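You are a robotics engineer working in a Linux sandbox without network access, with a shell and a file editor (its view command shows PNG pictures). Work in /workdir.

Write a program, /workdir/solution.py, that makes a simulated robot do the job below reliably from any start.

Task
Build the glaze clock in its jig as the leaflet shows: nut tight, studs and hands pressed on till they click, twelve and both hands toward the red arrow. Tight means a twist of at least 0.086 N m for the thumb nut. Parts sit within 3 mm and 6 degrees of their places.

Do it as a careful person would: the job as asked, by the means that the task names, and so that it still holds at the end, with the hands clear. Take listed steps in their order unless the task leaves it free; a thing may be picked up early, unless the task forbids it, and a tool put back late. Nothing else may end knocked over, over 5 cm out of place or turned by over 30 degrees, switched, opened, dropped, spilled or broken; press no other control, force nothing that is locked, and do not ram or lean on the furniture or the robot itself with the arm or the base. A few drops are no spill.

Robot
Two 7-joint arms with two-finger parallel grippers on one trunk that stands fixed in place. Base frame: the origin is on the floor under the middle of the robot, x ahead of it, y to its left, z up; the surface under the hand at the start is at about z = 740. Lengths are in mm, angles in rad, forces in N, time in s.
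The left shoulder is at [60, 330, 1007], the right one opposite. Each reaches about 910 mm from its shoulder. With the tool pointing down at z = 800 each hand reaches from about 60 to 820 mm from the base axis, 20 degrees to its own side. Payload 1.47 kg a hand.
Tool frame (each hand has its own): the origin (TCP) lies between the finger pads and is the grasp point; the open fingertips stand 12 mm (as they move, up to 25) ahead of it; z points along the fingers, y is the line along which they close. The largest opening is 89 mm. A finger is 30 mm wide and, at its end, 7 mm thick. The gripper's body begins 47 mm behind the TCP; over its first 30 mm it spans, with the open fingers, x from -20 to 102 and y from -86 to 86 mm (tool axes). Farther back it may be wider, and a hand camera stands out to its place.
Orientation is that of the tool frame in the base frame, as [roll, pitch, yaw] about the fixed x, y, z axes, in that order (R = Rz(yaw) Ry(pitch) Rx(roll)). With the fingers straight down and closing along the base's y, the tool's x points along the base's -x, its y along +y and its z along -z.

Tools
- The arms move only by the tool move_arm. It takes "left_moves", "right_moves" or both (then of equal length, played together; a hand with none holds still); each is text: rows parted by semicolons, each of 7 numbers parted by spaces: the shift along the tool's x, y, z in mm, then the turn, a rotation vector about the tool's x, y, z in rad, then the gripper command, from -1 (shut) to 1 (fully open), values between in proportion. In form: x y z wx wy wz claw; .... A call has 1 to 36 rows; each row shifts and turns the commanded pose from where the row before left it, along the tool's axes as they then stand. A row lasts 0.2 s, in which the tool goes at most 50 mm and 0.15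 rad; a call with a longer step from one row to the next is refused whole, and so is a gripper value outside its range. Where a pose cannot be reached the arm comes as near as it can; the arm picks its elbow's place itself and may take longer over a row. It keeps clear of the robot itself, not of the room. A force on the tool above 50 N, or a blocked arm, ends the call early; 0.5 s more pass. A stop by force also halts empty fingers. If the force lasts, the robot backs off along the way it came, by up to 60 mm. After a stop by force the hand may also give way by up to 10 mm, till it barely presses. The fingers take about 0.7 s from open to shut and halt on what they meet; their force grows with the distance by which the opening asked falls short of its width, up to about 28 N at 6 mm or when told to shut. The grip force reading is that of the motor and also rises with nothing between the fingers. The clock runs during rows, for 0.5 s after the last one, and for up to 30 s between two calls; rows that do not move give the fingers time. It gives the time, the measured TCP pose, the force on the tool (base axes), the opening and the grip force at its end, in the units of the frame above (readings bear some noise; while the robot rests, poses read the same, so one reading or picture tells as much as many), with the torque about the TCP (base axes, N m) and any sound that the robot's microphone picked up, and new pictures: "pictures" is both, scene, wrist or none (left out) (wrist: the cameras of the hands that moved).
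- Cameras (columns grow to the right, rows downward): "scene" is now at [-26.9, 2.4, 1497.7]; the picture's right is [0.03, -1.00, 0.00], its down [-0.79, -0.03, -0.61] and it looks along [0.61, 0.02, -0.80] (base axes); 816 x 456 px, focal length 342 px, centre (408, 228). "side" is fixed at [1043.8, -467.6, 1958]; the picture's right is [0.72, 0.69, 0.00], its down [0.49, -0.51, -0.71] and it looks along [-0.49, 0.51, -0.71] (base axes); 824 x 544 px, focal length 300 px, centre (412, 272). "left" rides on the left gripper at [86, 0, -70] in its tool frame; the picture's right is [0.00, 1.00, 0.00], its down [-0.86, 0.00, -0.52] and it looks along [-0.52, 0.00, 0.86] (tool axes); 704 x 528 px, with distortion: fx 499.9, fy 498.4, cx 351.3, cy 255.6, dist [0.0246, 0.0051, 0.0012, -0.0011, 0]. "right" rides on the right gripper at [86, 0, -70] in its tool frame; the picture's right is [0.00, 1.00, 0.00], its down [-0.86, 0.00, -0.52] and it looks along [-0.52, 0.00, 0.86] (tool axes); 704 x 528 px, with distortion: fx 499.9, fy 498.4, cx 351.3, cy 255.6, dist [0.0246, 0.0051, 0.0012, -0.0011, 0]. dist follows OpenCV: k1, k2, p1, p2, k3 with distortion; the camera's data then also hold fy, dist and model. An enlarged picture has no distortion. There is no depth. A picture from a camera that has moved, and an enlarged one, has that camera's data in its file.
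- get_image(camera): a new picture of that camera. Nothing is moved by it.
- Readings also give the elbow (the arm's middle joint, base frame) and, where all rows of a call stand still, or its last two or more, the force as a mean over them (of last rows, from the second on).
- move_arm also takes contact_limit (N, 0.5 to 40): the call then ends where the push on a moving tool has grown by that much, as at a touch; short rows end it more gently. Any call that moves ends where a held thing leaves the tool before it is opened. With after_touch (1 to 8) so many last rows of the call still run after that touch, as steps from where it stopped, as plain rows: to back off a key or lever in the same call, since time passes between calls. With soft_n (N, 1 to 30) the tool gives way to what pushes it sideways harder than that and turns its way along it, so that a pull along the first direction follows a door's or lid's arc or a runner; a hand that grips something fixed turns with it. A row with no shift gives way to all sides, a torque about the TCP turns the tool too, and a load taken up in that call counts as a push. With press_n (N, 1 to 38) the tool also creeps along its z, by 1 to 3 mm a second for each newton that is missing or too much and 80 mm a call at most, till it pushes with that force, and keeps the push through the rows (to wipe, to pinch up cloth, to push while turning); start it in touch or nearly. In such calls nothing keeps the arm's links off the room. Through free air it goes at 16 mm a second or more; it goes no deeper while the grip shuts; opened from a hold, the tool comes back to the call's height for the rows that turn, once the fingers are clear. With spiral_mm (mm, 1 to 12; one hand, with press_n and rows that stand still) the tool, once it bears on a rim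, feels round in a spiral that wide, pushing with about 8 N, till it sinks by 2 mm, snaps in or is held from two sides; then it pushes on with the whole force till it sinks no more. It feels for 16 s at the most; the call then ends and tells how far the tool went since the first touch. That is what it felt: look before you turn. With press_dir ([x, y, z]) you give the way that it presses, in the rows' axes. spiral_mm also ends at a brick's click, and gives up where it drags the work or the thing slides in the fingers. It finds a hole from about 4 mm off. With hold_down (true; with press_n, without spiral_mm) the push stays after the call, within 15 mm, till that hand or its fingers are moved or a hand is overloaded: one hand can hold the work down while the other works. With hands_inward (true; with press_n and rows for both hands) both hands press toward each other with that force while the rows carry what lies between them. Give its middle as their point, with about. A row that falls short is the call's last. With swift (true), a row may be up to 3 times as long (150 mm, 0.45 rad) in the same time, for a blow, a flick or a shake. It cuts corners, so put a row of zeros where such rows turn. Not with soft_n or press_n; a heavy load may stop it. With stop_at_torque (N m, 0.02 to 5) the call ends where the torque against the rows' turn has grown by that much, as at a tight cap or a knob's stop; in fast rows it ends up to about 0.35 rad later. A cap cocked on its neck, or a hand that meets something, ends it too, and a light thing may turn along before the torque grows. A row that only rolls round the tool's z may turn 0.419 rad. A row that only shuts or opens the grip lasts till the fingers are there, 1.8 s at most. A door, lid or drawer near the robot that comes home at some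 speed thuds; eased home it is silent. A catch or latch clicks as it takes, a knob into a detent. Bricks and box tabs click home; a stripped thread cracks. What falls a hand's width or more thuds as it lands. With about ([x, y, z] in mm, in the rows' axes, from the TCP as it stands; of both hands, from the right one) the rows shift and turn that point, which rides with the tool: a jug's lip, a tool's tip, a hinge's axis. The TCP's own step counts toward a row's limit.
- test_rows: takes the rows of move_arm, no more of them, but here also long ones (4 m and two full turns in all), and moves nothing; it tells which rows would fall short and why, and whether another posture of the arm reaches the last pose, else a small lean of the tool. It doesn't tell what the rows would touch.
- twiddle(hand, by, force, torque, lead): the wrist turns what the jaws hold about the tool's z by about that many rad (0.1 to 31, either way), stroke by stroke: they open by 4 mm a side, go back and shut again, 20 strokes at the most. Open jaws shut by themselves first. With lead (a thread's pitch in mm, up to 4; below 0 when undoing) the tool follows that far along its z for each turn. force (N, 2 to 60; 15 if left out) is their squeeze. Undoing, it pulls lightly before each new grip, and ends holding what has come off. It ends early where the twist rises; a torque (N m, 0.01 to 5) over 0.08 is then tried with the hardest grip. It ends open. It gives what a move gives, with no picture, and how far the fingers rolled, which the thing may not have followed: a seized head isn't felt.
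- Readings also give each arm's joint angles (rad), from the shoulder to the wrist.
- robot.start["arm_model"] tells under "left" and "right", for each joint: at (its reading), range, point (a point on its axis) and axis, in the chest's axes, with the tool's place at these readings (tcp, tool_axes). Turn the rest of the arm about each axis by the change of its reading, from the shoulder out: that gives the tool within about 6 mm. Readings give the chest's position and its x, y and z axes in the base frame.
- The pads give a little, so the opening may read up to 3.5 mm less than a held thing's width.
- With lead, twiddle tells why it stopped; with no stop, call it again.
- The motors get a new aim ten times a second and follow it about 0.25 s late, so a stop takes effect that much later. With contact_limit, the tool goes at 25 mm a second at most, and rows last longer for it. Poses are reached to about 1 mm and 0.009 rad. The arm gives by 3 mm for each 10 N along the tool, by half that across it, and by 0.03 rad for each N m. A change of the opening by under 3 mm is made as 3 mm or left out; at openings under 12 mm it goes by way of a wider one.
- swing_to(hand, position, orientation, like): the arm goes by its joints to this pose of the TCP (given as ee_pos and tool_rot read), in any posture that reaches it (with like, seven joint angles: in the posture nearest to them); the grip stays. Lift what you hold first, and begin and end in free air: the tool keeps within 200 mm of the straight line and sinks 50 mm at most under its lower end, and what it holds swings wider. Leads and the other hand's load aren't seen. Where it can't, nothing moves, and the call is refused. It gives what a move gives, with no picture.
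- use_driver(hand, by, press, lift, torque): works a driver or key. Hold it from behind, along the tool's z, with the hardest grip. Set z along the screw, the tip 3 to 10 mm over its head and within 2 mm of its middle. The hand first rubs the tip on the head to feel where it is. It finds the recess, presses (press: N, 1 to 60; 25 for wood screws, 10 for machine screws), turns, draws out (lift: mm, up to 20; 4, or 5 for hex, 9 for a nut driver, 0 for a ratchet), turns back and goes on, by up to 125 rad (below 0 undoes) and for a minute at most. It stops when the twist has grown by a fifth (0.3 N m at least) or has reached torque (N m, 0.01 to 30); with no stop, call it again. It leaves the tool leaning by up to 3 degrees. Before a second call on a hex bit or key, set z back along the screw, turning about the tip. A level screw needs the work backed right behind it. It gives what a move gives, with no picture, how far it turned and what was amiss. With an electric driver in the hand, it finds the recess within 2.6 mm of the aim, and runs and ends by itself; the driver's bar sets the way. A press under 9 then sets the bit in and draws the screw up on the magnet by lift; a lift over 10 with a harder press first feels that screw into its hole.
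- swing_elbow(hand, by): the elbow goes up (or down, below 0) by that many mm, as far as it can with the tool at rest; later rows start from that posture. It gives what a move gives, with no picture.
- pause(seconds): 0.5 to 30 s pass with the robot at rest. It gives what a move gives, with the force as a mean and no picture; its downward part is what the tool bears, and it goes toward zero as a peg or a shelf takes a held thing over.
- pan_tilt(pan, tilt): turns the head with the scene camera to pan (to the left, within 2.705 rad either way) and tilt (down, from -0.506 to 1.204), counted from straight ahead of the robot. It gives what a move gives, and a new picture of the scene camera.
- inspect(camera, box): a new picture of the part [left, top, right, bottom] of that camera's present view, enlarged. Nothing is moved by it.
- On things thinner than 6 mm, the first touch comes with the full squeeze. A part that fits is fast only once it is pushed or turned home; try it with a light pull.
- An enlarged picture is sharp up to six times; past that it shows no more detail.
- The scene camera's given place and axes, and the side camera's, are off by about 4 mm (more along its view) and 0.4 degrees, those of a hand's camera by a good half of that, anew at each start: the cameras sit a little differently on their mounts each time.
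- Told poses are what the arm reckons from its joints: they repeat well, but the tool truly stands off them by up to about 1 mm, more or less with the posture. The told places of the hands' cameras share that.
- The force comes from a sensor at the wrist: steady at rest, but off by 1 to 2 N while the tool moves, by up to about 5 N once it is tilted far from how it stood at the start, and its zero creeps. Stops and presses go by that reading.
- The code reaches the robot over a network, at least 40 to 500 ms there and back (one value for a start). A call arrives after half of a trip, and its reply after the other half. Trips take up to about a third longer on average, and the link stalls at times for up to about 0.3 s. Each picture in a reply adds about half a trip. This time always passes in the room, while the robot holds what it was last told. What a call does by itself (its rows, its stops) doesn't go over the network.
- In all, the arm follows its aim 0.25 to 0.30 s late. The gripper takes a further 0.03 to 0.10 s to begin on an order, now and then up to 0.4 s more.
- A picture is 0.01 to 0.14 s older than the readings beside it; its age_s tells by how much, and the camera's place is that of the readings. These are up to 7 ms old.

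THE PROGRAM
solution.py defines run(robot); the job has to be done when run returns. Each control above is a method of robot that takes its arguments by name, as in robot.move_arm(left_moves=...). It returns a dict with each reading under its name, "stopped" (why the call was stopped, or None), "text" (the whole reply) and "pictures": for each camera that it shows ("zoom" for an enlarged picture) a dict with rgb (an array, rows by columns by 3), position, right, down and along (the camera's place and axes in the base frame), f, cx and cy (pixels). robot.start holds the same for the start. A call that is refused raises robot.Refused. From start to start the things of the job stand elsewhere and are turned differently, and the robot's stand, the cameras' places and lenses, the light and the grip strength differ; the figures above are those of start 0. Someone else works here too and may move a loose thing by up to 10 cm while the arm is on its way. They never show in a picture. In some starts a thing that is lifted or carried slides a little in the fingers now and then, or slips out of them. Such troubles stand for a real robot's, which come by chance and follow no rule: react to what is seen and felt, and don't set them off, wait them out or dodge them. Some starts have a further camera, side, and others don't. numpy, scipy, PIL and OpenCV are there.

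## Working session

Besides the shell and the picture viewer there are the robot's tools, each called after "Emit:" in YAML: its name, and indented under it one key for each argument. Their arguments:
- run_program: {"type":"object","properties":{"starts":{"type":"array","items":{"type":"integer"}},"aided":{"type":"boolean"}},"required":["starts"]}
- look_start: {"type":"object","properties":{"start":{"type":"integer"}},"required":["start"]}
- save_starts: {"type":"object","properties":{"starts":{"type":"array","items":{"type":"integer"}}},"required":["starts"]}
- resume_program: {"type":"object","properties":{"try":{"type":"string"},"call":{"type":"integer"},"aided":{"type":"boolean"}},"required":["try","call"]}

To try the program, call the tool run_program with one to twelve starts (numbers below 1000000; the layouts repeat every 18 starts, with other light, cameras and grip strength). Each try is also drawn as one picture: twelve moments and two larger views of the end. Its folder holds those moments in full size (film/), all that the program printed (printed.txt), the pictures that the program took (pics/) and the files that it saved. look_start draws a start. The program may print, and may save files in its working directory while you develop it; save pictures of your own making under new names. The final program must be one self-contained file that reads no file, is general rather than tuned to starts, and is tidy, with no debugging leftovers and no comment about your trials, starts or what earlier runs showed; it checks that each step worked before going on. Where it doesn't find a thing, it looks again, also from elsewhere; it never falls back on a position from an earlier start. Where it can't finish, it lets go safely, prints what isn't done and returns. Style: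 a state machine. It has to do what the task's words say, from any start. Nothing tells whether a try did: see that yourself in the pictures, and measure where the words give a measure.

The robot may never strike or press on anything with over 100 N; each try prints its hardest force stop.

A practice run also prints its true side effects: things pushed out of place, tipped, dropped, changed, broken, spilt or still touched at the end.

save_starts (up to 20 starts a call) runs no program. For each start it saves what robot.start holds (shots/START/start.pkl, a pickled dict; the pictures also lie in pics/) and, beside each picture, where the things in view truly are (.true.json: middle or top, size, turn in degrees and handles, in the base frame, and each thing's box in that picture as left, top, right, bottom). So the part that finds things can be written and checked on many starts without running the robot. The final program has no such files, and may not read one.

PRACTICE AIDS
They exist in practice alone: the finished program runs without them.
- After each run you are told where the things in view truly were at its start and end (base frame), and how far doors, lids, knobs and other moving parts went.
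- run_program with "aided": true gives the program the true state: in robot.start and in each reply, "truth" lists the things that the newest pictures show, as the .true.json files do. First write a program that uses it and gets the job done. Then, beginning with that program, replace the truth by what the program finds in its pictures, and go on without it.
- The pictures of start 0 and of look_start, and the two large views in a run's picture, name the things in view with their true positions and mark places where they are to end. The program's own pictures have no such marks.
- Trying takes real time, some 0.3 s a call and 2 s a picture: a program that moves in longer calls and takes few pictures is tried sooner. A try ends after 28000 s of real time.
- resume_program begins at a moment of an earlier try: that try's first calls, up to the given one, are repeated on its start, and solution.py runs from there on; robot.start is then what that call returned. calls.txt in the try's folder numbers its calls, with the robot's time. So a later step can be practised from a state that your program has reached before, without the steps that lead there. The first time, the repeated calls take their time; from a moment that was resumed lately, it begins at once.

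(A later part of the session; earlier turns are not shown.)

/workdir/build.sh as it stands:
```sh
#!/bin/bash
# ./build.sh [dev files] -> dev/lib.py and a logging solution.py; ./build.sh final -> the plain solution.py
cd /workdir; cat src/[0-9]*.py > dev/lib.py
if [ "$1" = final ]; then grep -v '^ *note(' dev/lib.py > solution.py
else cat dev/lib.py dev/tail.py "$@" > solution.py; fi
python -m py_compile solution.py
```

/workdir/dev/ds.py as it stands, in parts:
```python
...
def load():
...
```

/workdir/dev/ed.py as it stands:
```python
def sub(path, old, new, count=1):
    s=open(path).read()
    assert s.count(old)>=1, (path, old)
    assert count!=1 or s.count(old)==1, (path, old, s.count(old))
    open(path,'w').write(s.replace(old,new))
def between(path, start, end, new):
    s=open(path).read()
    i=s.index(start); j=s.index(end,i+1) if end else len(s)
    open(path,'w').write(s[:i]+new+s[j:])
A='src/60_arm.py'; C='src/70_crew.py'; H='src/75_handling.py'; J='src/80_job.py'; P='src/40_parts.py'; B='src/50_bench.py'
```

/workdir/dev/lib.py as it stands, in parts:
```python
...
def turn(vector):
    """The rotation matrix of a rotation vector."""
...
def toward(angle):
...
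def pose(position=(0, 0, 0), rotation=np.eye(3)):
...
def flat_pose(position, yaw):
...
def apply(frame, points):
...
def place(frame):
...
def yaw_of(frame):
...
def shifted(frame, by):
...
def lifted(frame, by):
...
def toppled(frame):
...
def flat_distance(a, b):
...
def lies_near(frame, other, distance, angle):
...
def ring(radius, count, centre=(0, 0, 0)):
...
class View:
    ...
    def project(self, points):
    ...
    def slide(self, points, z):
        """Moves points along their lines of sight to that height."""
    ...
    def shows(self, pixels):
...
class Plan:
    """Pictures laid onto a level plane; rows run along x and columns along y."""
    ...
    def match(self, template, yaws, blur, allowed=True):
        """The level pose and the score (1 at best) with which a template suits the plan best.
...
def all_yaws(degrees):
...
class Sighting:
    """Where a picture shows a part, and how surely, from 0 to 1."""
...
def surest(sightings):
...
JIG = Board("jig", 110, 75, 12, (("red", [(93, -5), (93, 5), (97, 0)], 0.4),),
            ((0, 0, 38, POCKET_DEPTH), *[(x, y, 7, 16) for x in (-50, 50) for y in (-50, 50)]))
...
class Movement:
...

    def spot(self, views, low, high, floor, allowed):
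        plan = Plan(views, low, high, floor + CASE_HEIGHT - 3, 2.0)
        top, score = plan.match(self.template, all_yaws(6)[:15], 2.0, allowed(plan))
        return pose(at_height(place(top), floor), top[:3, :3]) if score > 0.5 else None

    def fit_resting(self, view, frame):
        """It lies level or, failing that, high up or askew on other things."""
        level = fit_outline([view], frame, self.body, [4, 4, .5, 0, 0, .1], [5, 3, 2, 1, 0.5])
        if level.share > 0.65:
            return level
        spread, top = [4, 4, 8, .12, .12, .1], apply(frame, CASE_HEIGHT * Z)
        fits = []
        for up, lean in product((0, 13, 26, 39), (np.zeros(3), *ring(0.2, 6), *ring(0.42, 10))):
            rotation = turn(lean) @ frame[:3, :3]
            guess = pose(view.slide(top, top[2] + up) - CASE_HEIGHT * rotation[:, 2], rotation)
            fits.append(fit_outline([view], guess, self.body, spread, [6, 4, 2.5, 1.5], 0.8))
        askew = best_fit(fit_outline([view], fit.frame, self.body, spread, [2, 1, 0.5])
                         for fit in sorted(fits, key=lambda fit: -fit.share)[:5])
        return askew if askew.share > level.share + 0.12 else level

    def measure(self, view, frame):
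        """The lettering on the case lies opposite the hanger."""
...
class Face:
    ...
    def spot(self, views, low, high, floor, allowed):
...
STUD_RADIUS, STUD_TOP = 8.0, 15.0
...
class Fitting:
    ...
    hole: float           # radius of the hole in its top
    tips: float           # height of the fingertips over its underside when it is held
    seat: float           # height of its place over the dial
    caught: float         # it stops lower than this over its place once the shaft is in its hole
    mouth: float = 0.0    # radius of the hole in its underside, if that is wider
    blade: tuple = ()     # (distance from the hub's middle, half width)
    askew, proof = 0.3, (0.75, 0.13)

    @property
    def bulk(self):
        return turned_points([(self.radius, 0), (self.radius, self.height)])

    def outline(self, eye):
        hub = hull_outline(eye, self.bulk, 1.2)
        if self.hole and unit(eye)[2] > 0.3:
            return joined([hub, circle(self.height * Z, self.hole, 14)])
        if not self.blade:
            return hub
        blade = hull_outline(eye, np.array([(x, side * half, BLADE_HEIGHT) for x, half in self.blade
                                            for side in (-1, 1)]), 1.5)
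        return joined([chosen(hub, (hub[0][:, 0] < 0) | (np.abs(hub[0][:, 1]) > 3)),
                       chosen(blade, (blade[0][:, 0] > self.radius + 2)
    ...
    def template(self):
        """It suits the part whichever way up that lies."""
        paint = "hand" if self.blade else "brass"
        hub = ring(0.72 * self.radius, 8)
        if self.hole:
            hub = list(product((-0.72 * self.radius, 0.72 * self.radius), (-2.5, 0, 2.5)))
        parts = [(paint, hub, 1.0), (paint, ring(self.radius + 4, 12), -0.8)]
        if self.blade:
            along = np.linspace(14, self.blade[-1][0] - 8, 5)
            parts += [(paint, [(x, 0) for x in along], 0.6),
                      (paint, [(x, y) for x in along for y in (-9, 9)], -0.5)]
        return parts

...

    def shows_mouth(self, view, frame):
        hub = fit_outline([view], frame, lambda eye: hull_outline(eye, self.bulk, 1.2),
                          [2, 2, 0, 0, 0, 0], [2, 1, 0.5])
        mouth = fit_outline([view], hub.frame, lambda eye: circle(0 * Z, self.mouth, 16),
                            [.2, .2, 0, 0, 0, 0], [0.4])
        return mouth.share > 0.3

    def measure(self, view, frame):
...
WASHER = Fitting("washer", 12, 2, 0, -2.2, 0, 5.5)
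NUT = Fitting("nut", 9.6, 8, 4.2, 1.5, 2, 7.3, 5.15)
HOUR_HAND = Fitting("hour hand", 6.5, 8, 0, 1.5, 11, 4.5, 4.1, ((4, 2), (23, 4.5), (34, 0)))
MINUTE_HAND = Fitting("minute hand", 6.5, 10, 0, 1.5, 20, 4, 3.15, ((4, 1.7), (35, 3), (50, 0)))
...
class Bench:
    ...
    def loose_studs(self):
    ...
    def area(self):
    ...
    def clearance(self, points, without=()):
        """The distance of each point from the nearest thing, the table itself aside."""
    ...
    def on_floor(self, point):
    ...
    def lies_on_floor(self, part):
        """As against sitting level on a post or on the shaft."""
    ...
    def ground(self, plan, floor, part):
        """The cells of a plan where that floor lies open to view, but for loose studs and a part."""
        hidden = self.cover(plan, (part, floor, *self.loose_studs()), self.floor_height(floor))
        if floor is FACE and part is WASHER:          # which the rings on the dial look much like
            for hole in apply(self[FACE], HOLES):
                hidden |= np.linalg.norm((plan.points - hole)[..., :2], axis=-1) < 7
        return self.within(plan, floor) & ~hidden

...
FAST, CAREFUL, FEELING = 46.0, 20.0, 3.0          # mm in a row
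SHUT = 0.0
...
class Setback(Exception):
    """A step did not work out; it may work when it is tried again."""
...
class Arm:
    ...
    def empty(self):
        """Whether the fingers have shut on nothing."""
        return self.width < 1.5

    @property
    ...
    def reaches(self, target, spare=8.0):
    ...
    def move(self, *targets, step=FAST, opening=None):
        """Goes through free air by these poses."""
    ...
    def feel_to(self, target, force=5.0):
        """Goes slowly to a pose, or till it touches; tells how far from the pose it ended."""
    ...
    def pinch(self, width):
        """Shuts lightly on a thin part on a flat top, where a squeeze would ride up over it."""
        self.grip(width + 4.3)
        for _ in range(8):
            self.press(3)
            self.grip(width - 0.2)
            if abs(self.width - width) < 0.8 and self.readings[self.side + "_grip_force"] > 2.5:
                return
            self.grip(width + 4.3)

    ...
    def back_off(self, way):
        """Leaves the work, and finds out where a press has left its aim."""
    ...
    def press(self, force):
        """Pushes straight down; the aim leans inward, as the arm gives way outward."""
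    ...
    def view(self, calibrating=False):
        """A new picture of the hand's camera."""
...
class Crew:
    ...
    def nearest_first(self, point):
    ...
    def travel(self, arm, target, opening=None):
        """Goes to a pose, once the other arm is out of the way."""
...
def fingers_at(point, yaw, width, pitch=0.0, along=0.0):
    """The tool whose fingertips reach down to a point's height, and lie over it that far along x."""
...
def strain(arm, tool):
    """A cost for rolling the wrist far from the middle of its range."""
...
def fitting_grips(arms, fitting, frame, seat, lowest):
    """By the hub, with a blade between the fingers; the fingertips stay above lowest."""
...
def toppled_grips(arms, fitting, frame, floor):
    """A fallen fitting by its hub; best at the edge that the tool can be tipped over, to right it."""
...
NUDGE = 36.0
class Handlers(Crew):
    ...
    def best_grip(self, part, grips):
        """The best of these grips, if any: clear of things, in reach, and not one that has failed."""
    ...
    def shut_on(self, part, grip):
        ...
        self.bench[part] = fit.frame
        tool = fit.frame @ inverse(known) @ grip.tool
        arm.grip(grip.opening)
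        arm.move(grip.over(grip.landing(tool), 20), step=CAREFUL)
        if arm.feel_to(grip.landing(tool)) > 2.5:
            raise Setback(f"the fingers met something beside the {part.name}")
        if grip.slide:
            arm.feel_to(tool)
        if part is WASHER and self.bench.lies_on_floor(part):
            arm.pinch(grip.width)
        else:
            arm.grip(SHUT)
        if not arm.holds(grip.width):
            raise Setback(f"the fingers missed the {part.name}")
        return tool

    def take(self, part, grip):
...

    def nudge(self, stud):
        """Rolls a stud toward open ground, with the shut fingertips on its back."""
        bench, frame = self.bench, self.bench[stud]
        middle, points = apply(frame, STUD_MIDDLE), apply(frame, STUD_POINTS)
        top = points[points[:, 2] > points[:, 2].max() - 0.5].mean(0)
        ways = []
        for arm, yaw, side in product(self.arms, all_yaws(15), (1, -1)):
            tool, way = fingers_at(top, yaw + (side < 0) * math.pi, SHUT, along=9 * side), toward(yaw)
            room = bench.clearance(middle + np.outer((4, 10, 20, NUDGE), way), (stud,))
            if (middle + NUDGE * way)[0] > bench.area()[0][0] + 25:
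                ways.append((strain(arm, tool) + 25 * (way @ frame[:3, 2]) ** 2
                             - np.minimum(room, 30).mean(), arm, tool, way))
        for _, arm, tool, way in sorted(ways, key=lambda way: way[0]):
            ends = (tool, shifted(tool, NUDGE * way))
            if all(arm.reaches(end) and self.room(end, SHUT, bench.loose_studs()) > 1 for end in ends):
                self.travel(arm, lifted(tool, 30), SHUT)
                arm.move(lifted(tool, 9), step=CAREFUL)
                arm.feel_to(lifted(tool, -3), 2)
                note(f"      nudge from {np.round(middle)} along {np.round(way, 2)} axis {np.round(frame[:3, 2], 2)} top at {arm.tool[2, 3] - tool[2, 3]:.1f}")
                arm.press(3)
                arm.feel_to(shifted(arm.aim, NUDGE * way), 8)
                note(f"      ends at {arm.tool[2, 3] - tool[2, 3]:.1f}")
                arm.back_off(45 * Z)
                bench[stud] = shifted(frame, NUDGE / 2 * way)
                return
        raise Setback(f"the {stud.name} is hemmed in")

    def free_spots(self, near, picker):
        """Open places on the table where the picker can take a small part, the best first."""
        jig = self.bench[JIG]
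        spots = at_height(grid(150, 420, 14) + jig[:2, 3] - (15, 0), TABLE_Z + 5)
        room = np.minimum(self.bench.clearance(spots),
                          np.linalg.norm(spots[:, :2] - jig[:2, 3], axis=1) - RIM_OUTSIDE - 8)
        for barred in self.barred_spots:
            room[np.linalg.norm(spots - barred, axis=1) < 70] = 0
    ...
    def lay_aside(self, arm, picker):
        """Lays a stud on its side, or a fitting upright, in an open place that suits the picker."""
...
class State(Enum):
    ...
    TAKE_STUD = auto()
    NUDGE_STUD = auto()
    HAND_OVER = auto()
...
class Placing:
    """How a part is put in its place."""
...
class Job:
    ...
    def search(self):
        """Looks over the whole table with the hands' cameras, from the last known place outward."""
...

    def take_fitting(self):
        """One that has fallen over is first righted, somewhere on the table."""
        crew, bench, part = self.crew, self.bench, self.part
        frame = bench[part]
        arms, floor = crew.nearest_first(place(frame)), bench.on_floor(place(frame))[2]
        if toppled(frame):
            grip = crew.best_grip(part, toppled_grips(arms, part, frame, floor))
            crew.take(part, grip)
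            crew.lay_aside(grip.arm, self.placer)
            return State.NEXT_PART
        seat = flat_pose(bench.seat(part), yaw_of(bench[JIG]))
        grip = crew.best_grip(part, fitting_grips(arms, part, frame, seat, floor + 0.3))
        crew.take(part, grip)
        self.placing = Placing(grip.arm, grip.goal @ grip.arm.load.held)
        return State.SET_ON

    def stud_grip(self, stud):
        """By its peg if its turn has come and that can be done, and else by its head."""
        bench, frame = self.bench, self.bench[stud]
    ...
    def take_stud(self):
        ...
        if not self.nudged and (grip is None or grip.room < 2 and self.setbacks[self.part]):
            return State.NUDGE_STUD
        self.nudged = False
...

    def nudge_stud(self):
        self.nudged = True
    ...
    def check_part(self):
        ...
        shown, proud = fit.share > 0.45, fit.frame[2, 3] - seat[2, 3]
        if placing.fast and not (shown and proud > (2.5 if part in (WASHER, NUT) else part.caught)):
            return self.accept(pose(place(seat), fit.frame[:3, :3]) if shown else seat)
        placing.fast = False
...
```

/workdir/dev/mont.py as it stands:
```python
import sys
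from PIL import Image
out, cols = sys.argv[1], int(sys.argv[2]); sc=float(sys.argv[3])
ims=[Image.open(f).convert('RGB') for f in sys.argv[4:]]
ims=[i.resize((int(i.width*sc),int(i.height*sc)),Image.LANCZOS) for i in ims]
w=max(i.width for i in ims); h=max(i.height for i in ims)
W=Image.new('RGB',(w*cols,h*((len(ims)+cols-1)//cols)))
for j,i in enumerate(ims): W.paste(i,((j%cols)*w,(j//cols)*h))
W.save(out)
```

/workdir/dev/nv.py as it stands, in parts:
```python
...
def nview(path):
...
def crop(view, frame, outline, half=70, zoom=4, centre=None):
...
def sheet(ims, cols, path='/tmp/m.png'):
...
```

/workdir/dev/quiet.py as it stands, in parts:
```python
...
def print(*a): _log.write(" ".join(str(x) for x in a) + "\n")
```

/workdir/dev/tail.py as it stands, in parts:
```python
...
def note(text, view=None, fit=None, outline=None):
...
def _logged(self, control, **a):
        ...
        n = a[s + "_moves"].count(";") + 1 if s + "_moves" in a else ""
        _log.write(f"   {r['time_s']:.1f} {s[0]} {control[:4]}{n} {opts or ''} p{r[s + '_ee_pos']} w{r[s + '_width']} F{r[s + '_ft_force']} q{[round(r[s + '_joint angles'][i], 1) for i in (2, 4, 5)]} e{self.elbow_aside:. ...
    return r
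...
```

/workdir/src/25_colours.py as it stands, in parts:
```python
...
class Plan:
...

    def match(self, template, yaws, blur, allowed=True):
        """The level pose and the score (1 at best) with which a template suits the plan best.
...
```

```bash
cd /workdir && python dev/mont.py /tmp/m.png 3 0.7 $(ls runs/034_start25/*not_seen_washer.jpg | head -1) $(ls runs/034_start30/*not_seen_washer.jpg | head -1) runs/034_start22/n029_located_nut.jpg runs/034_start26/n018_take_washer.jpg runs/034_start27/n021_held_washer.jpg runs/034_start27/n022_check_washer.jpg; grep -h "check_washer\|held_washer" runs/031_*/log.txt runs/022_*/log.txt runs/019_*/log.txt runs/016_*/log.txt | awk '{split($1,a,"_"); split($3,b,"/"); print a[2], b[1]}' | sort | awk '{s[$1]=s[$1]" "$2} END{for(k in s) print k, s[k]}'
```

```text
check  0.85 0.85 0.87 0.90 0.90 0.92 0.92 0.92 0.92 0.93 0.93 0.93 0.93 0.93 0.93 0.93 0.93 0.93 0.93 0.93 0.93 0.93 0.95 0.95 0.95 0.95 0.95 0.95 0.95 0.95 0.95 0.97 0.97 0.97 0.97 0.97 0.97 0.97 0.97 0.97 0.97 0.98 0.98 0.98 1.00 1.00
held  0.89 0.89 0.91 0.91 0.91 0.91 0.91 0.91 0.91 0.93 0.93 0.94 0.94 0.94 0.95 0.95 0.95 0.95 0.95 0.96 0.96 0.96 0.96 0.96 0.96 0.96 0.96 0.96 0.96 0.96 0.96 0.96 0.96 0.96 0.98 0.98 0.98 0.98 0.98 0.98 0.98 0.98 0.98 0.98 1.00 1.00
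```

View /tmp/m.png

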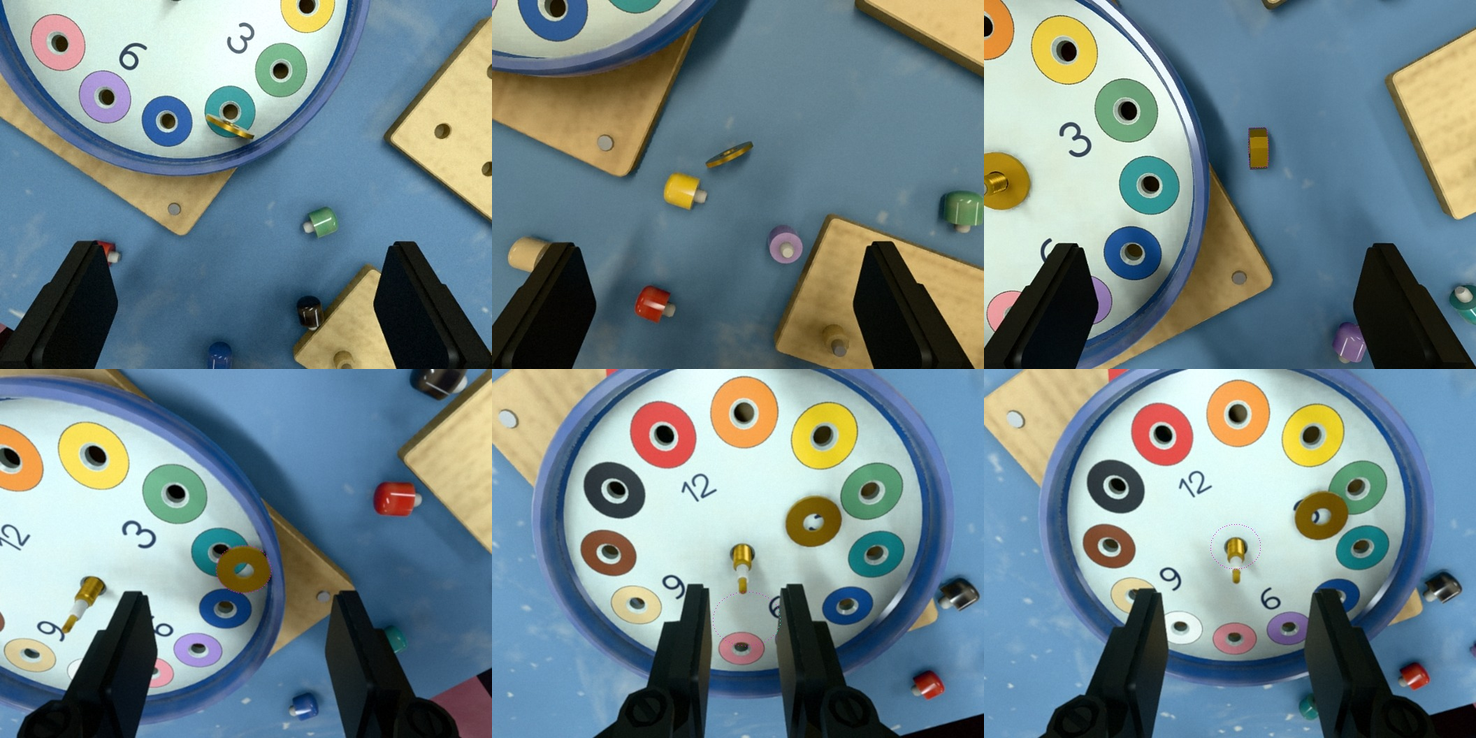

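```bash
cd /workdir && for p in nut stud hour_hand minute_hand; do grep -h "check_.*$p " runs/031_*/log.txt runs/022_*/log.txt runs/019_*/log.txt runs/016_*/log.txt | awk '{split($3,b,"/"); print b[1]}' | sort | awk -v p=$p '{a[NR]=$1} END{print p, NR, a[1],a[2],a[3],a[4],a[5], "median", a[int(NR/2)]}'; done; grep -n "" runs/034_start26/log.txt | sed -n '340,440p' | grep -v "saw " | cut -c1-130 | awk 'NR%1==0' | grep -v "w28\.\|w27\.\|w26\." | head -50
```

```text
nut 53 0.59 0.60 0.60 0.60 0.62 median 0.68
stud 539 0.57 0.59 0.61 0.61 0.62 median 0.82
hour_hand 41 0.85 0.88 0.88 0.89 0.89 median 0.92
minute_hand 40 0.56 0.60 0.60 0.60 0.62 median 0.70
340:!! the fingers missed the washer
341:== RECOVER washer
343:== NEXT_PART washer
344:== LOCATE washer
345:   419.4 l move23  p[586.2, 65.1, 854.6] w88.3 F[-0.2, -1.2, -0.7] q[0.5, -0.4, 0.4] e46 
346:n025_located_washer at [621.   48.5 774.6]
352:== TAKE_FITTING washer
353:      grip for washer cost 0.1 -> 29.7 room -3.1 left slide 0.0 width 24.0 gap 10.0 lean 0.00 roll 0.70
354:   424.0 l move8  p[621.5, 48.3, 829.9] w61.6 F[0.0, -0.9, -0.1] q[0.3, -0.2, 1.0] e35 
355:n026_take_washer share 0.75/59 at [620.6  48.5 774.6]
356:      moved by [-0.43 -0.04  0.  ]
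357:   426.1 l move1  p[621.1, 48.2, 829.9] w33.6 F[-0.1, -0.7, 0.0] q[0.3, -0.2, 1.0] e36 
358:   427.2 l move1  p[620.4, 47.5, 820.5] w33.6 F[0.0, -0.6, -0.1] q[0.3, -0.2, 1.0] e35 
359:   429.2 l move7 {'contact_limit': 5.0} p[620.8, 48.2, 812.9] w33.6 F[-0.9, 0.1, 1.9] q[0.3, -0.2, 1.0] e36 stopped in row 6 (
360:!! the fingers met something beside the washer
361:== RECOVER washer
362:   431.2 l move1  p[620.4, 48.7, 851.7] w33.6 F[-0.1, -0.6, -0.1] q[0.3, -0.2, 1.0] e33 
363:== NEXT_PART washer
364:== LOCATE washer
365:   434.6 l move8  p[586.5, 65.9, 854.4] w88.3 F[-0.1, -1.0, -0.9] q[0.4, -0.3, 0.4] e42 
366:n027_located_washer at [621.1  48.4 774.6]
372:== TAKE_FITTING washer
373:      grip for washer cost 0.0 -> 29.6 room -1.9 left slide 0.0 width 24.0 gap 10.0 lean 0.00 roll -0.35
374:   438.6 l move5  p[620.8, 48.4, 830.2] w61.6 F[-0.4, -0.4, -0.1] q[0.5, -0.4, 1.0] e55 
375:n028_take_washer share 0.85/59 at [620.6  48.4 774.6]
376:      moved by [-0.56  0.06  0.  ]
377:   440.7 l move1  p[621.3, 48.6, 830.6] w33.6 F[-0.2, -0.5, -0.1] q[0.5, -0.4, 1.0] e55 
378:   441.9 l move1  p[620.5, 48.1, 820.1] w33.6 F[-0.2, -0.5, -0.3] q[0.5, -0.4, 1.0] e56 
379:   444.2 l move7 {'contact_limit': 5.0} p[620.5, 48.3, 799.7] w33.6 F[-0.1, -0.5, -0.2] q[0.4, -0.4, 1.0] e57 
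405:!! the fingers missed the washer
406:== RECOVER washer
408:== NEXT_PART washer
409:== LOCATE washer
410:   494.0 l move5  p[585.3, 66.2, 853.4] w88.8 F[0.1, -1.1, -0.9] q[0.4, -0.3, 0.4] e41 
411:n029_located_washer at [620.   49.3 774.6]
417:== TAKE_FITTING washer
418:      grip for washer cost 2.3 -> 30.4 room -1.7 left slide 0.0 width 24.0 gap 10.0 lean 0.00 roll 2.79
419:   502.4 l move23  p[619.9, 48.7, 829.9] w61.6 F[-0.1, -0.7, -0.3] q[-0.1, 0.1, 1.0] e14 
420:n030_take_washer share 0.95/59 at [619.2  49.4 774.6]
421:      moved by [-0.76  0.16  0.  ]
422:   505.4 l move1  p[619.9, 48.8, 829.7] w33.6 F[-0.3, -0.7, -0.1] q[-0.1, 0.1, 1.0] e14 
423:   506.5 l move1  p[619.5, 50.0, 820.1] w33.6 F[-0.2, -0.8, -0.1] q[-0.1, 0.1, 1.0] e15 
424:   508.8 l move7 {'contact_limit': 5.0} p[619.5, 49.8, 799.3] w33.6 F[-0.2, -0.8, -0.2] q[-0.1, 0.1, 0.9] e15 
426:   511.8 l move3 {'press_n': 3} p[618.5, 48.4, 799.5] w29.1 F[-2.9, -2.3, 3.1] q[-0.1, 0.1, 0.9] e14 
```

```bash
cd /workdir && python - <<'E'
import sys; sys.path.insert(0,'dev')
from ed import *
sub(A,'''        """Whether the fingers have shut on nothing."""
        return self.width < 1.5
''','''        """Whether the fingers have shut on nothing, or are pinching nothing."""
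        return self.width < 1.5 or self.opening != SHUT and self.grip_force < 1.5
''')
sub(A,'''    @property
    def empty(self):''','''    @property
    def grip_force(self):
        return float(self.readings[self.side + "_grip_force"])

    @property
    def empty(self):''')
sub(A,'''self.readings[self.side + "_grip_force"] > 2.5''','''self.grip_force > 2.5''')
sub(J,'''        if placing.fast and not (shown and proud > (2.5 if part in (WASHER, NUT) else part.caught)):
''','''        if shown:
            seated = proud < (2.5 if part in (WASHER, NUT) else part.caught)
        else:
            seated = part is not WASHER       # the only part that is neither heard nor felt to go home
        if seated and placing.fast:
''')
sub(H,'''        if part is WASHER and self.bench.lies_on_floor(part):''','''        if part is WASHER and self.bench.lies_on_floor(part) and not toppled(known):''')
between(H,'    def nudge(self, stud):','    def free_spots(','''    def nudge(self, part):
        """Rolls or drags a small part toward open ground, with the shut fingertips on its back."""
        bench, frame = self.bench, self.bench[part]
        points = apply(frame, part.bulk)
        top = points[points[:, 2] > points[:, 2].max() - 0.5].mean(0)
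        middle = bench.on_floor(points.mean(0)) + STUD_RADIUS * Z
        ways = []
        for arm, yaw, side in product(self.arms, all_yaws(15), (1, -1)):
            tool, way = fingers_at(top, yaw + (side < 0) * math.pi, SHUT, along=9 * side), toward(yaw)
            room = bench.clearance(middle + np.outer((4, 10, 20, NUDGE), way), (part,))
            if (middle + NUDGE * way)[0] > bench.area()[0][0] + 25:
                ways.append((strain(arm, tool) + 25 * (way @ frame[:3, 2]) ** 2
                             - np.minimum(room, 30).mean(), arm, tool, way))
        for _, arm, tool, way in sorted(ways, key=lambda way: way[0]):
            if all(arm.reaches(end) and self.room(end, SHUT, (part, *bench.loose_studs())) > 1
                   for end in (tool, shifted(tool, NUDGE * way))):
                self.travel(arm, lifted(tool, 30), SHUT)
                arm.move(lifted(tool, 9), step=CAREFUL)
                arm.feel_to(lifted(tool, -3), 2)
                note(f"      nudge from {np.round(middle)} along {np.round(way, 2)} axis {np.round(frame[:3, 2], 2)} top at {arm.tool[2, 3] - tool[2, 3]:.1f}")
                arm.press(3)
                arm.feel_to(shifted(arm.aim, NUDGE * way), 8)
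                note(f"      ends at {arm.tool[2, 3] - tool[2, 3]:.1f}")
                arm.back_off(45 * Z)
                bench[part] = shifted(frame, NUDGE / 2 * way)
                return
        raise Setback(f"the {part.name} is hemmed in")

''')
between(J,'    def take_fitting(self):','    def stud_grip(self','''    def take_fitting(self):
        """One that has fallen may first have to be nudged into the open, or be righted."""
        crew, bench, part = self.crew, self.bench, self.part
        frame, seat = bench[part], flat_pose(bench.seat(part), yaw_of(bench[JIG]))
        arms, floor = crew.nearest_first(place(frame)), bench.on_floor(place(frame))[2]
        grip = crew.best_grip(part, toppled_grips(arms, part, frame, floor) if toppled(frame) else
                              fitting_grips(arms, part, frame, seat, floor + 0.3))
        if not self.nudged and bench.lies_on_floor(part) and (grip is None or grip.room < 0):
            return State.NUDGE
        self.nudged = False
        crew.take(part, grip)
        if toppled(frame):
            crew.lay_aside(grip.arm, self.placer)
            return State.NEXT_PART
        self.placing = Placing(grip.arm, grip.goal @ grip.arm.load.held)
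        return State.SET_ON

''')
sub(J,'NUDGE_STUD = auto()','NUDGE = auto()'); sub(J,'State.NUDGE_STUD','State.NUDGE'); sub(J,'def nudge_stud(self)','def nudge(self)')
between(P,'        hub = ring(0.72 * self.radius, 8)','        parts = [(paint, hub, 1.0)','''        hub = ring(0.72 * self.radius, 8)
        if not self.blade:
            hub = list(product(np.array((-0.72, 0.72)) * self.radius,
                               np.array((-0.31, 0, 0.31)) * self.height))
''')
between(P,'    def spot(self, views, low, high, floor, allowed):\n        """It is likeliest','    def shows_mouth','''    def spot(self, views, low, high, floor, allowed):
        """It is likeliest to stand upright, but may have fallen on its side or its back."""
        plan = Plan(views, low, high, floor + max(self.height, self.radius) / 2, 1.5)
        found, score = plan.match(self.template, all_yaws(6), 1.2, allowed(plan))
        if score < 0.45:
            return None

        def resting(roll):
            lean = 0.09 * abs(math.sin(roll)) if self.blade else 0.0
            rotation = found[:3, :3] @ turn(lean * Y) @ turn(roll * X)
            half = self.height / 2 * rotation[:, 2]
            middle = views[0].slide(place(found), floor + half[2] - (self.bulk @ rotation[2]).min())
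            return self.measure(views[0], pose(middle - half, rotation))

        on_foot, on_back = resting(0), resting(math.pi)
        on_side = surest([resting(math.pi / 2), resting(-math.pi / 2)])
        if on_side.merit > max(on_foot.merit + 0.08, on_back.merit):
            return on_side.frame
        return (on_back if self.mouth and self.shows_mouth(views[0], on_back.frame) else on_foot).frame

''')
sub('dev/tail.py',"w{r[s + '_width']} F","w{r[s + '_width']} g{r[s + '_grip_force']:.0f} F")
E
./build.sh && cat > /tmp/t5.py <<'E'
import sys,glob; sys.path.insert(0,'/workdir/dev')
from nv import *
ims=[]
def tr(f,part,c,floor,half=60):
    v,_=nview(f); c=np.array(c,float)
    new=part.spot([v],c[:2]-half,c[:2]+half,floor,lambda plan: True)
    print(f[14:], None if new is None else (np.round(apply(new,part.height/2*Z)), np.round(new[2,2],2), round(part.measure(v,new).merit,2)))
    ims.append(crop(v,new,part.outline,50,2) if new is not None else crop(v,pose(c),None,50,2))
for f in sorted(glob.glob('/workdir/runs/034_start25/n*not_seen_washer.pkl'))[:1]: tr(f,WASHER,(479,-8,786),774.4,20)
for f in sorted(glob.glob('/workdir/runs/034_start30/n*not_seen_washer.pkl'))[:1]: tr(f,WASHER,(589,-64,752),740,30)
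for f in sorted(glob.glob('/workdir/runs/034_start30/n*search_washer.pkl'))[:40]:
    v,_=nview(f)
    if v.shows(v.project(np.array([[589,-64,752.]])))[0] and len(ims)<8: tr(f,WASHER,(589,-64,752),740,30)
for f in sorted(glob.glob('/workdir/runs/034_start25/n*search_washer.pkl'))[:40]:
    v,_=nview(f)
    if v.shows(v.project(np.array([[479,-8,786.]])))[0] and len(ims)<12: tr(f,WASHER,(479,-8,786),774.4,20)
for f in sorted(glob.glob('/workdir/runs/03[34]_*/n*located_washer.pkl')):
    v,fr=nview(f)
    if abs(fr[2,3]-758)>1 and abs(fr[2,3]-746.4)>1 and len(ims)<30: tr(f,WASHER,place(fr),fr[2,3],25)
sheet(ims,10)
E
python /tmp/t5.py
```

```text
034_start25/n020_not_seen_washer.pkl (array([479.,  -9., 786.]), np.float64(0.0), 0.89)
034_start30/n023_not_seen_washer.pkl (array([574., -55., 752.]), np.float64(0.0), 0.3)
034_start30/n024_search_washer.pkl (array([573., -56., 752.]), np.float64(0.0), 0.5)
034_start30/n025_search_washer.pkl (array([574., -57., 752.]), np.float64(0.0), 0.3)
034_start30/n026_search_washer.pkl (array([565., -52., 741.]), np.float64(1.0), 0.41)
034_start30/n028_search_washer.pkl (array([578., -60., 752.]), np.float64(0.0), 0.39)
034_start30/n033_search_washer.pkl (array([565., -48., 741.]), np.float64(1.0), 0.33)
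034_start30/n034_search_washer.pkl (array([565., -48., 741.]), np.float64(1.0), 0.34)
034_start25/n021_search_washer.pkl (array([483.,  -9., 786.]), np.float64(0.0), 0.5)
034_start25/n022_search_washer.pkl (array([479., -10., 786.]), np.float64(0.0), 0.91)
034_start25/n023_search_washer.pkl (array([469., -19., 775.]), np.float64(1.0), 0.48)
034_start25/n030_search_washer.pkl (array([478.,  -9., 786.]), np.float64(0.0), 0.93)
033_start18/n039_located_washer.pkl (array([442., 187., 741.]), np.float64(1.0), 1.0)
033_start19/n054_located_washer.pkl (array([514.,  -4., 741.]), np.float64(1.0), 1.0)
033_start19/n063_located_washer.pkl (array([599., 279., 741.]), np.float64(1.0), 1.0)
033_start19/n065_located_washer.pkl (array([599., 276., 741.]), np.float64(1.0), 1.0)
033_start19/n067_located_washer.pkl (array([603., 271., 741.]), np.float64(1.0), 1.0)
033_start19/n069_located_washer.pkl (array([603., 268., 741.]), np.float64(1.0), 1.0)
033_start19/n078_located_washer.pkl (array([501., 135., 741.]), np.float64(1.0), 1.0)
033_start19/n080_located_washer.pkl (array([503., 135., 741.]), np.float64(1.0), 1.0)
033_start20/n047_located_washer.pkl (array([598., 206., 741.]), np.float64(1.0), 1.0)
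033_start21/n049_located_washer.pkl (array([454., 284., 741.]), np.float64(1.0), 1.0)
033_start21/n051_located_washer.pkl (array([455., 280., 741.]), np.float64(1.0), 1.0)
034_start22/n019_located_washer.pkl (array([594.,  25., 752.]), np.float64(0.0), 0.42)
034_start22/n021_located_washer.pkl (array([608.,   2., 741.]), np.float64(1.0), 1.0)
034_start22/n023_located_washer.pkl (array([609.,   1., 741.]), np.float64(1.0), 1.0)
034_start24/n015_located_washer.pkl (array([410., -66., 741.]), np.float64(1.0), 1.0)
034_start25/n038_located_washer.pkl (array([455., 189., 741.]), np.float64(1.0), 0.37)
034_start25/n077_located_washer.pkl (array([ 351., -320.,  752.]), np.float64(0.0), 0.43)
034_start26/n017_located_washer.pkl (array([624.,  44., 776.]), np.float64(1.0), 0.95)
```

View /tmp/m.png

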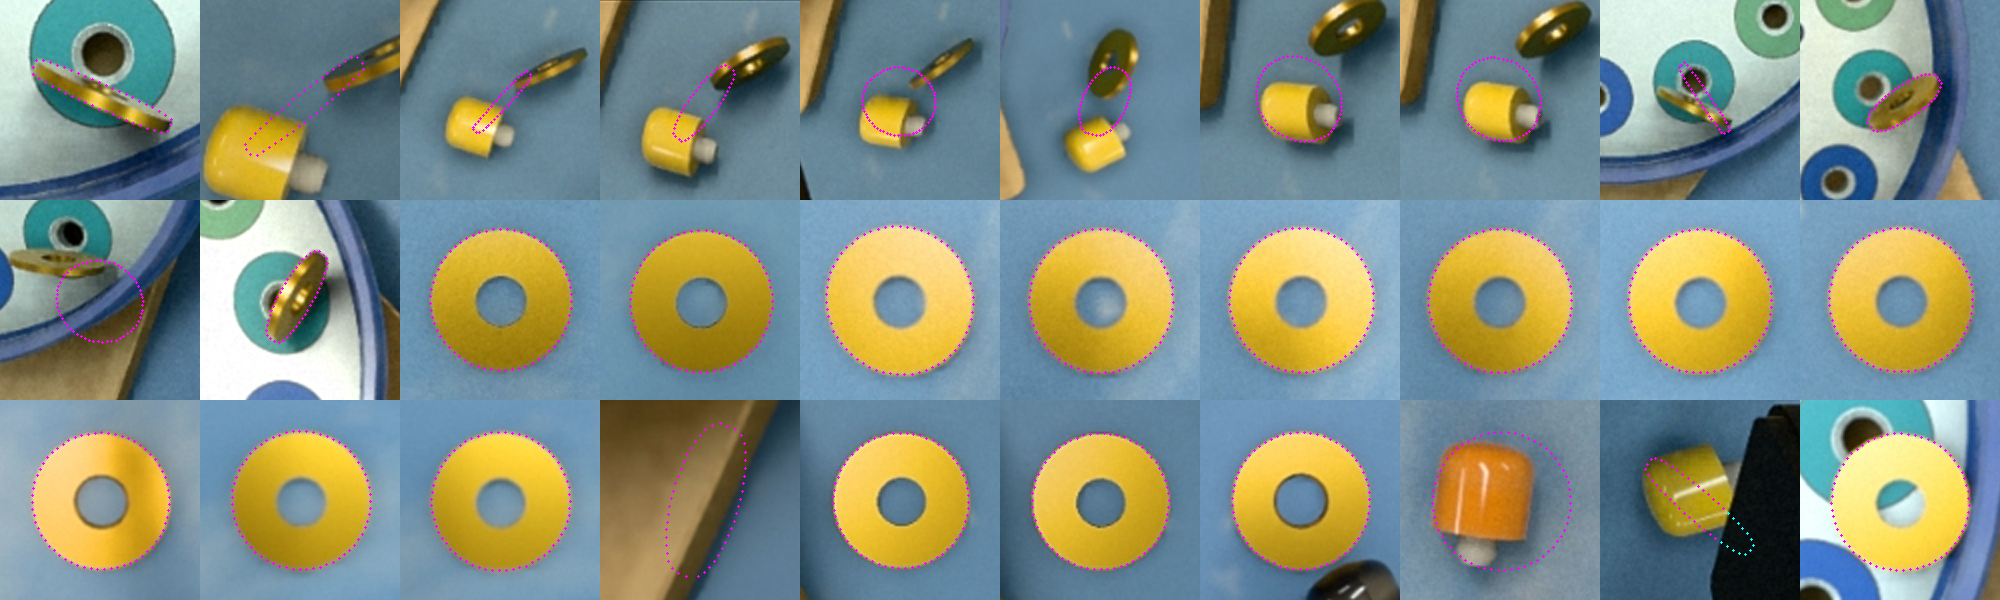

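```bash
cd /workdir && python - <<'E'
import sys; sys.path.insert(0,'dev')
from ed import *
between(P,'    def spot(self, views, low, high, floor, allowed):\n        """It is likeliest','    def shows_mouth','''    def spot(self, views, low, high, floor, allowed):
        """Of the few spots that suit its colour best, the one where its outline shows best."""
        plan = Plan(views, low, high, floor + max(self.height, self.radius) / 2, 1.5)
        untried, best = allowed(plan), Sighting()
        for _ in range(5):
            found, score = plan.match(self.template, all_yaws(6), 1.2, untried)
            if score < 0.4 or best.merit > 0.75:
                break
            best = surest([best, self.fit_resting(views[0], found, floor)])
            untried = untried & ~plan.near(place(found), 8)
        return best.frame

    def fit_resting(self, view, found, floor):
        """It is likeliest to stand upright, but may have fallen on its side or its back."""
        def resting(roll):
            lean = 0.09 * abs(math.sin(roll)) if self.blade else 0.0
            rotation = found[:3, :3] @ turn(lean * Y) @ turn(roll * X)
            half = self.height / 2 * rotation[:, 2]
            middle = view.slide(place(found), floor + half[2] - (self.bulk @ rotation[2]).min())
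            return self.measure(view, pose(middle - half, rotation))

        on_foot, on_back = resting(0), resting(math.pi)
        on_side = surest([resting(math.pi / 2), resting(-math.pi / 2)])
        if on_side.merit > max(on_foot.merit + 0.08, on_back.merit):
            return on_side
        return on_back if self.mouth and self.shows_mouth(view, on_back.frame) else on_foot

''')
sub(B,'hidden |= np.linalg.norm((plan.points - hole)[..., :2], axis=-1) < 7','hidden |= plan.near(hole, 7)')
sub('src/25_colours.py','    def match(self, template','''    def near(self, point, radius):
        """The cells that lie within that distance of a point."""
        return np.linalg.norm((self.points - point)[..., :2], axis=-1) < radius

    def match(self, template''')
E
./build.sh && python /tmp/t5.py | head -26 && cat > /tmp/t6.py <<'E'
import sys,glob,re,time; sys.path.insert(0,'/workdir/dev')
from nv import *
ok=bad=0
for d in sorted(glob.glob('/workdir/runs/033_*')):
    L=open(d+'/log.txt').read().split('\n'); name=None
    for l in L:
        if re.match(r'n\d+_located_nut',l): name=l.split()[0]
        m=re.search(r'## take nut .*truth \[(.*)\] tilt (\d+)',l)
        if m:
            c=np.array([float(x) for x in m[1].split(',')])
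            if c[2]>755: continue
            v,_=nview(d+'/'+name+'.pkl'); t=time.time()
            new=NUT.spot([v],c[:2]-115,c[:2]+115,740.,lambda plan: True)
            tilt=None if new is None else round(math.degrees(math.acos(np.clip(new[2,2],-1,1))))
            good=new is not None and abs(tilt-int(m[2]))<5 and flat_distance(apply(new,4*Z),c)<3
            ok+=good; bad+=not good
            if not good: print(d[-8:],name,m[2],tilt,None if new is None else (np.round(apply(new,4*Z)-c),NUT.measure(v,new).merit),round(time.time()-t,1))
print(ok,bad)
for d in sorted(glob.glob('/workdir/runs/030_*')):
  for f in sorted(glob.glob(d+'/n*located_*hand.pkl')):
    v,fr=nview(f); part=HOUR_HAND if 'hour' in f else MINUTE_HAND
    if fr[2,3]>755: continue
    c=place(fr); new=part.spot([v],c[:2]-100,c[:2]+100,740.,lambda plan: True)
    same=new is not None and lies_near(new,fr,2,0.15)
    ok+=same; bad+=not same
    if not same: print(f[14:],np.round(fr[2,2],1),round(part.measure(v,fr).merit,2),None if new is None else (np.round(place(new)-c),np.round(new[2,2],1),round(part.measure(v,new).merit,2)))
print(ok,bad)
E
python /tmp/t6.py
```

```text
034_start25/n020_not_seen_washer.pkl (array([479.,  -9., 786.]), np.float64(0.0), 0.89)
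034_start30/n023_not_seen_washer.pkl (array([589., -64., 752.]), np.float64(0.0), 1.0)
034_start30/n024_search_washer.pkl (array([573., -56., 752.]), np.float64(0.0), 0.5)
034_start30/n025_search_washer.pkl (array([589., -65., 752.]), np.float64(0.0), 0.91)
034_start30/n026_search_washer.pkl (array([562., -56., 752.]), np.float64(0.0), 0.64)
034_start30/n028_search_washer.pkl (array([589., -66., 752.]), np.float64(0.0), 0.98)
034_start30/n033_search_washer.pkl (array([588., -64., 752.]), np.float64(0.0), 1.0)
034_start30/n034_search_washer.pkl (array([589., -64., 752.]), np.float64(0.0), 1.0)
034_start25/n021_search_washer.pkl (array([485.,  -4., 775.]), np.float64(1.0), 0.59)
034_start25/n022_search_washer.pkl (array([479., -10., 786.]), np.float64(0.0), 0.91)
034_start25/n023_search_washer.pkl (array([479.,  -9., 786.]), np.float64(0.0), 0.89)
034_start25/n030_search_washer.pkl (array([478.,  -9., 786.]), np.float64(0.0), 0.93)
033_start18/n039_located_washer.pkl (array([442., 187., 741.]), np.float64(1.0), 1.0)
033_start19/n054_located_washer.pkl (array([514.,  -4., 741.]), np.float64(1.0), 1.0)
033_start19/n063_located_washer.pkl (array([599., 279., 741.]), np.float64(1.0), 1.0)
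033_start19/n065_located_washer.pkl (array([599., 276., 741.]), np.float64(1.0), 1.0)
033_start19/n067_located_washer.pkl (array([603., 271., 741.]), np.float64(1.0), 1.0)
033_start19/n069_located_washer.pkl (array([603., 268., 741.]), np.float64(1.0), 1.0)
033_start19/n078_located_washer.pkl (array([501., 135., 741.]), np.float64(1.0), 1.0)
033_start19/n080_located_washer.pkl (array([503., 135., 741.]), np.float64(1.0), 1.0)
033_start20/n047_located_washer.pkl (array([598., 206., 741.]), np.float64(1.0), 1.0)
033_start21/n049_located_washer.pkl (array([454., 284., 741.]), np.float64(1.0), 1.0)
033_start21/n051_located_washer.pkl (array([455., 280., 741.]), np.float64(1.0), 1.0)
034_start22/n019_located_washer.pkl (array([609.,   2., 741.]), np.float64(1.0), 1.0)
034_start22/n021_located_washer.pkl (array([608.,   2., 741.]), np.float64(1.0), 1.0)
034_start22/n023_located_washer.pkl (array([609.,   1., 741.]), np.float64(1.0), 1.0)
_start19 n033_located_nut 180 90 (array([ -11., -112.,    6.]), 0.5813953488372093) 0.1
_start19 n037_located_nut 180 90 (array([ -24., -113.,    6.]), 0.58) 0.1
_start19 n039_located_nut 180 0 (array([ -38., -112.,    0.]), 0.4864864864864865) 0.1
_start19 n042_located_nut 180 90 (array([-1.,  1.,  6.]), 0.5555555555555556) 0.1
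_start19 n046_located_nut 180 0 (array([-71., -60.,   0.]), 0.5147058823529411) 0.1
_start19 n048_located_nut 180 0 (array([-0.,  1.,  0.]), 0.7254901960784313) 0.1
_start20 n013_located_nut 180 0 (array([ -26., -106.,    0.]), 0.37777777777777777) 0.1
_start21 n013_located_nut 180 0 (array([-3.,  0.,  0.]), 0.6346153846153846) 0.0
_start21 n015_located_nut 180 90 (array([-35., 103.,   6.]), 0.6071428571428571) 0.1
_start21 n017_located_nut 180 90 (array([ 34., -50.,   6.]), 0.5714285714285714) 0.1
_start21 n019_located_nut 180 90 (array([-30., 111.,   6.]), 0.5862068965517241) 0.1
47 11
030_start81/n045_located_minute_hand.pkl 0.0 0.49 (array([ 27., -54.,  -6.]), np.float64(1.0), 0.47)
030_start81/n048_located_minute_hand.pkl 0.0 0.76 (array([-89., -75.,   0.]), np.float64(0.0), 0.27)
030_start81/n056_located_minute_hand.pkl 1.0 0.67 (array([-0.,  0., 10.]), np.float64(-1.0), 0.75)
030_start82/n028_located_hour_hand.pkl 0.0 0.49 (array([3., 7., 0.]), np.float64(0.0), 0.46)
030_start82/n050_located_minute_hand.pkl 0.0 0.65 (array([23., 44.,  0.]), np.float64(0.0), 0.7)
030_start82/n052_located_minute_hand.pkl 1.0 0.74 (array([-0., -0., 10.]), np.float64(-1.0), 0.86)
030_start82/n069_located_minute_hand.pkl 1.0 0.78 (array([-0.,  0., 10.]), np.float64(-1.0), 0.82)
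030_start82/n088_located_minute_hand.pkl 0.0 0.65 (array([-26., -96.,   0.]), np.float64(0.0), 0.62)
030_start83/n040_located_hour_hand.pkl -1.0 0.6 (array([37., 94., -2.]), np.float64(0.0), 0.62)
030_start85/n013_located_hour_hand.pkl 0.0 0.78 (array([-73., -20.,   0.]), np.float64(0.0), 0.37)
109 21
```

```bash
cd /workdir && cat > /tmp/t7.py <<'E'
import sys,glob,re,time; sys.path.insert(0,'/workdir/dev')
from nv import *
def cands(self,v,c,floor,half=115):
    plan = Plan([v], c[:2]-half, c[:2]+half, floor + max(self.height, self.radius) / 2, 1.5); un=True; out=[]
    for _ in range(5):
        found, score = plan.match(self.template, all_yaws(6), 1.2, un)
        if score<0.4: break
        s=self.fit_resting(v,found,floor); d=flat_distance(apply(s.frame,self.height/2*Z),c)
        out.append(f"{'*' if d<4 else ' '}{score:.2f}/{s.merit:.2f}/{s.frame[2,2]:.0f}")
        un=un&~plan.near(place(found),8)
    return ' '.join(out)
ims=[]
for d in sorted(glob.glob('/workdir/runs/033_*')):
    L=open(d+'/log.txt').read().split('\n'); name=None
    for l in L:
        if re.match(r'n\d+_located_nut',l): name=l.split()[0]
        m=re.search(r'## take nut .*truth \[(.*)\] tilt (\d+)',l)
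        if m and m[2]=='180':
            c=np.array([float(x) for x in m[1].split(',')])
            v,_=nview(d+'/'+name+'.pkl')
            print(d[-2:],name[:4],cands(NUT,v,c,740.))
            ims.append(crop(v,pose(c),None,50,2))
for n in ('023','024','025','026','028'):
    v,_=nview(f'/workdir/runs/034_start30/n{n}'); print(n,cands(WASHER,v,np.array([589,-64,752.]),740.,40))
sheet(ims,8)
E
python /tmp/t7.py
```

```text
18 n009 *0.96/0.98/-1  0.49/0.28/1  0.47/0.38/0  0.46/0.16/1  0.44/0.30/0
18 n011 *0.95/0.59/-1  0.51/0.36/0  0.47/0.24/1  0.46/0.19/1  0.44/0.16/1
19 n031 *0.96/0.92/-1  0.63/0.38/-1  0.56/0.46/0  0.46/0.20/1  0.45/0.38/1
19 n033 *0.88/0.51/0  0.65/0.52/0  0.51/0.33/-1  0.51/0.22/-1  0.47/0.30/0
19 n035 *0.96/0.98/-1  0.60/0.44/1  0.55/0.46/0  0.48/0.47/0  0.44/0.35/0
19 n037 *0.89/0.56/0  0.69/0.58/0  0.55/0.29/1  0.54/0.24/1  0.48/0.13/1
19 n039 *0.84/0.45/-1  0.61/0.49/1  0.49/0.18/1  0.49/0.24/0  0.48/0.26/0
19 n040 *0.96/0.98/-1  0.58/0.49/1  0.55/0.38/1  0.54/0.32/0  0.46/0.17/-1
19 n042 *0.90/0.58/0  0.56/0.24/-1  0.50/0.29/1  0.50/0.34/0  0.48/0.28/0
19 n044 *0.93/0.53/-1  0.70/0.51/1  0.60/0.36/-1  0.57/0.35/0  0.56/0.31/0
19 n046 *0.70/0.47/-1  0.70/0.51/1  0.64/0.36/0  0.64/0.35/1  0.61/0.36/1
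19 n048 *0.96/0.73/1  0.63/0.44/1  0.53/0.40/1  0.47/0.27/0  0.45/0.27/0
20 n013  0.66/0.27/1  0.52/0.25/1  0.48/0.22/0  0.45/0.16/1  0.45/0.19/1
20 n014 *0.97/0.96/-1  0.62/0.20/1  0.58/0.42/0  0.56/0.40/0  0.53/0.19/1
20 n016 *0.86/0.57/-1  0.67/0.36/0  0.60/0.52/0  0.51/0.17/-1  0.51/0.16/1
20 n018 *0.90/0.57/-1  0.67/0.49/0  0.59/0.36/0  0.53/0.28/1  0.51/0.21/1
20 n037 *0.96/0.88/-1  0.60/0.42/1  0.53/0.50/0  0.51/0.40/0  0.48/0.18/1
21 n013 *0.48/0.35/1
21 n015 *0.94/0.55/-1  0.62/0.69/0  0.50/0.55/0  0.47/0.41/0  0.47/0.36/0
21 n017 *0.94/0.59/-1  0.58/0.58/0  0.48/0.68/0  0.45/0.22/1  0.44/0.16/1
21 n019 *0.95/0.55/-1  0.58/0.61/0  0.51/0.55/0  0.48/0.40/0  0.42/0.47/0
21 n021 *0.96/0.86/-1  0.53/0.55/0  0.49/0.13/-1  0.49/0.17/1  0.47/0.61/0
21 n037 *0.97/0.91/-1  0.87/0.51/0  0.54/0.56/0  0.42/0.37/0  0.42/0.31/0
21 n039 *0.96/0.96/-1  0.52/0.62/0  0.49/0.19/1  0.49/0.18/1  0.48/0.59/0
023  0.71/0.21/1  0.64/0.36/0 *0.50/1.00/0  0.48/0.29/0  0.48/0.33/0
024  0.69/0.38/1  0.67/0.37/1  0.46/0.35/0  0.46/0.24/1  0.44/0.28/0
025  0.91/0.47/0  0.74/0.38/1  0.69/0.47/0  0.67/0.29/1  0.66/0.27/1
026  0.86/0.65/0  0.85/0.59/0  0.83/0.33/0  0.82/0.48/1  0.78/0.43/0
028  0.82/0.38/1  0.76/0.48/0  0.73/0.53/0  0.71/0.37/0 *0.66/0.98/0
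```

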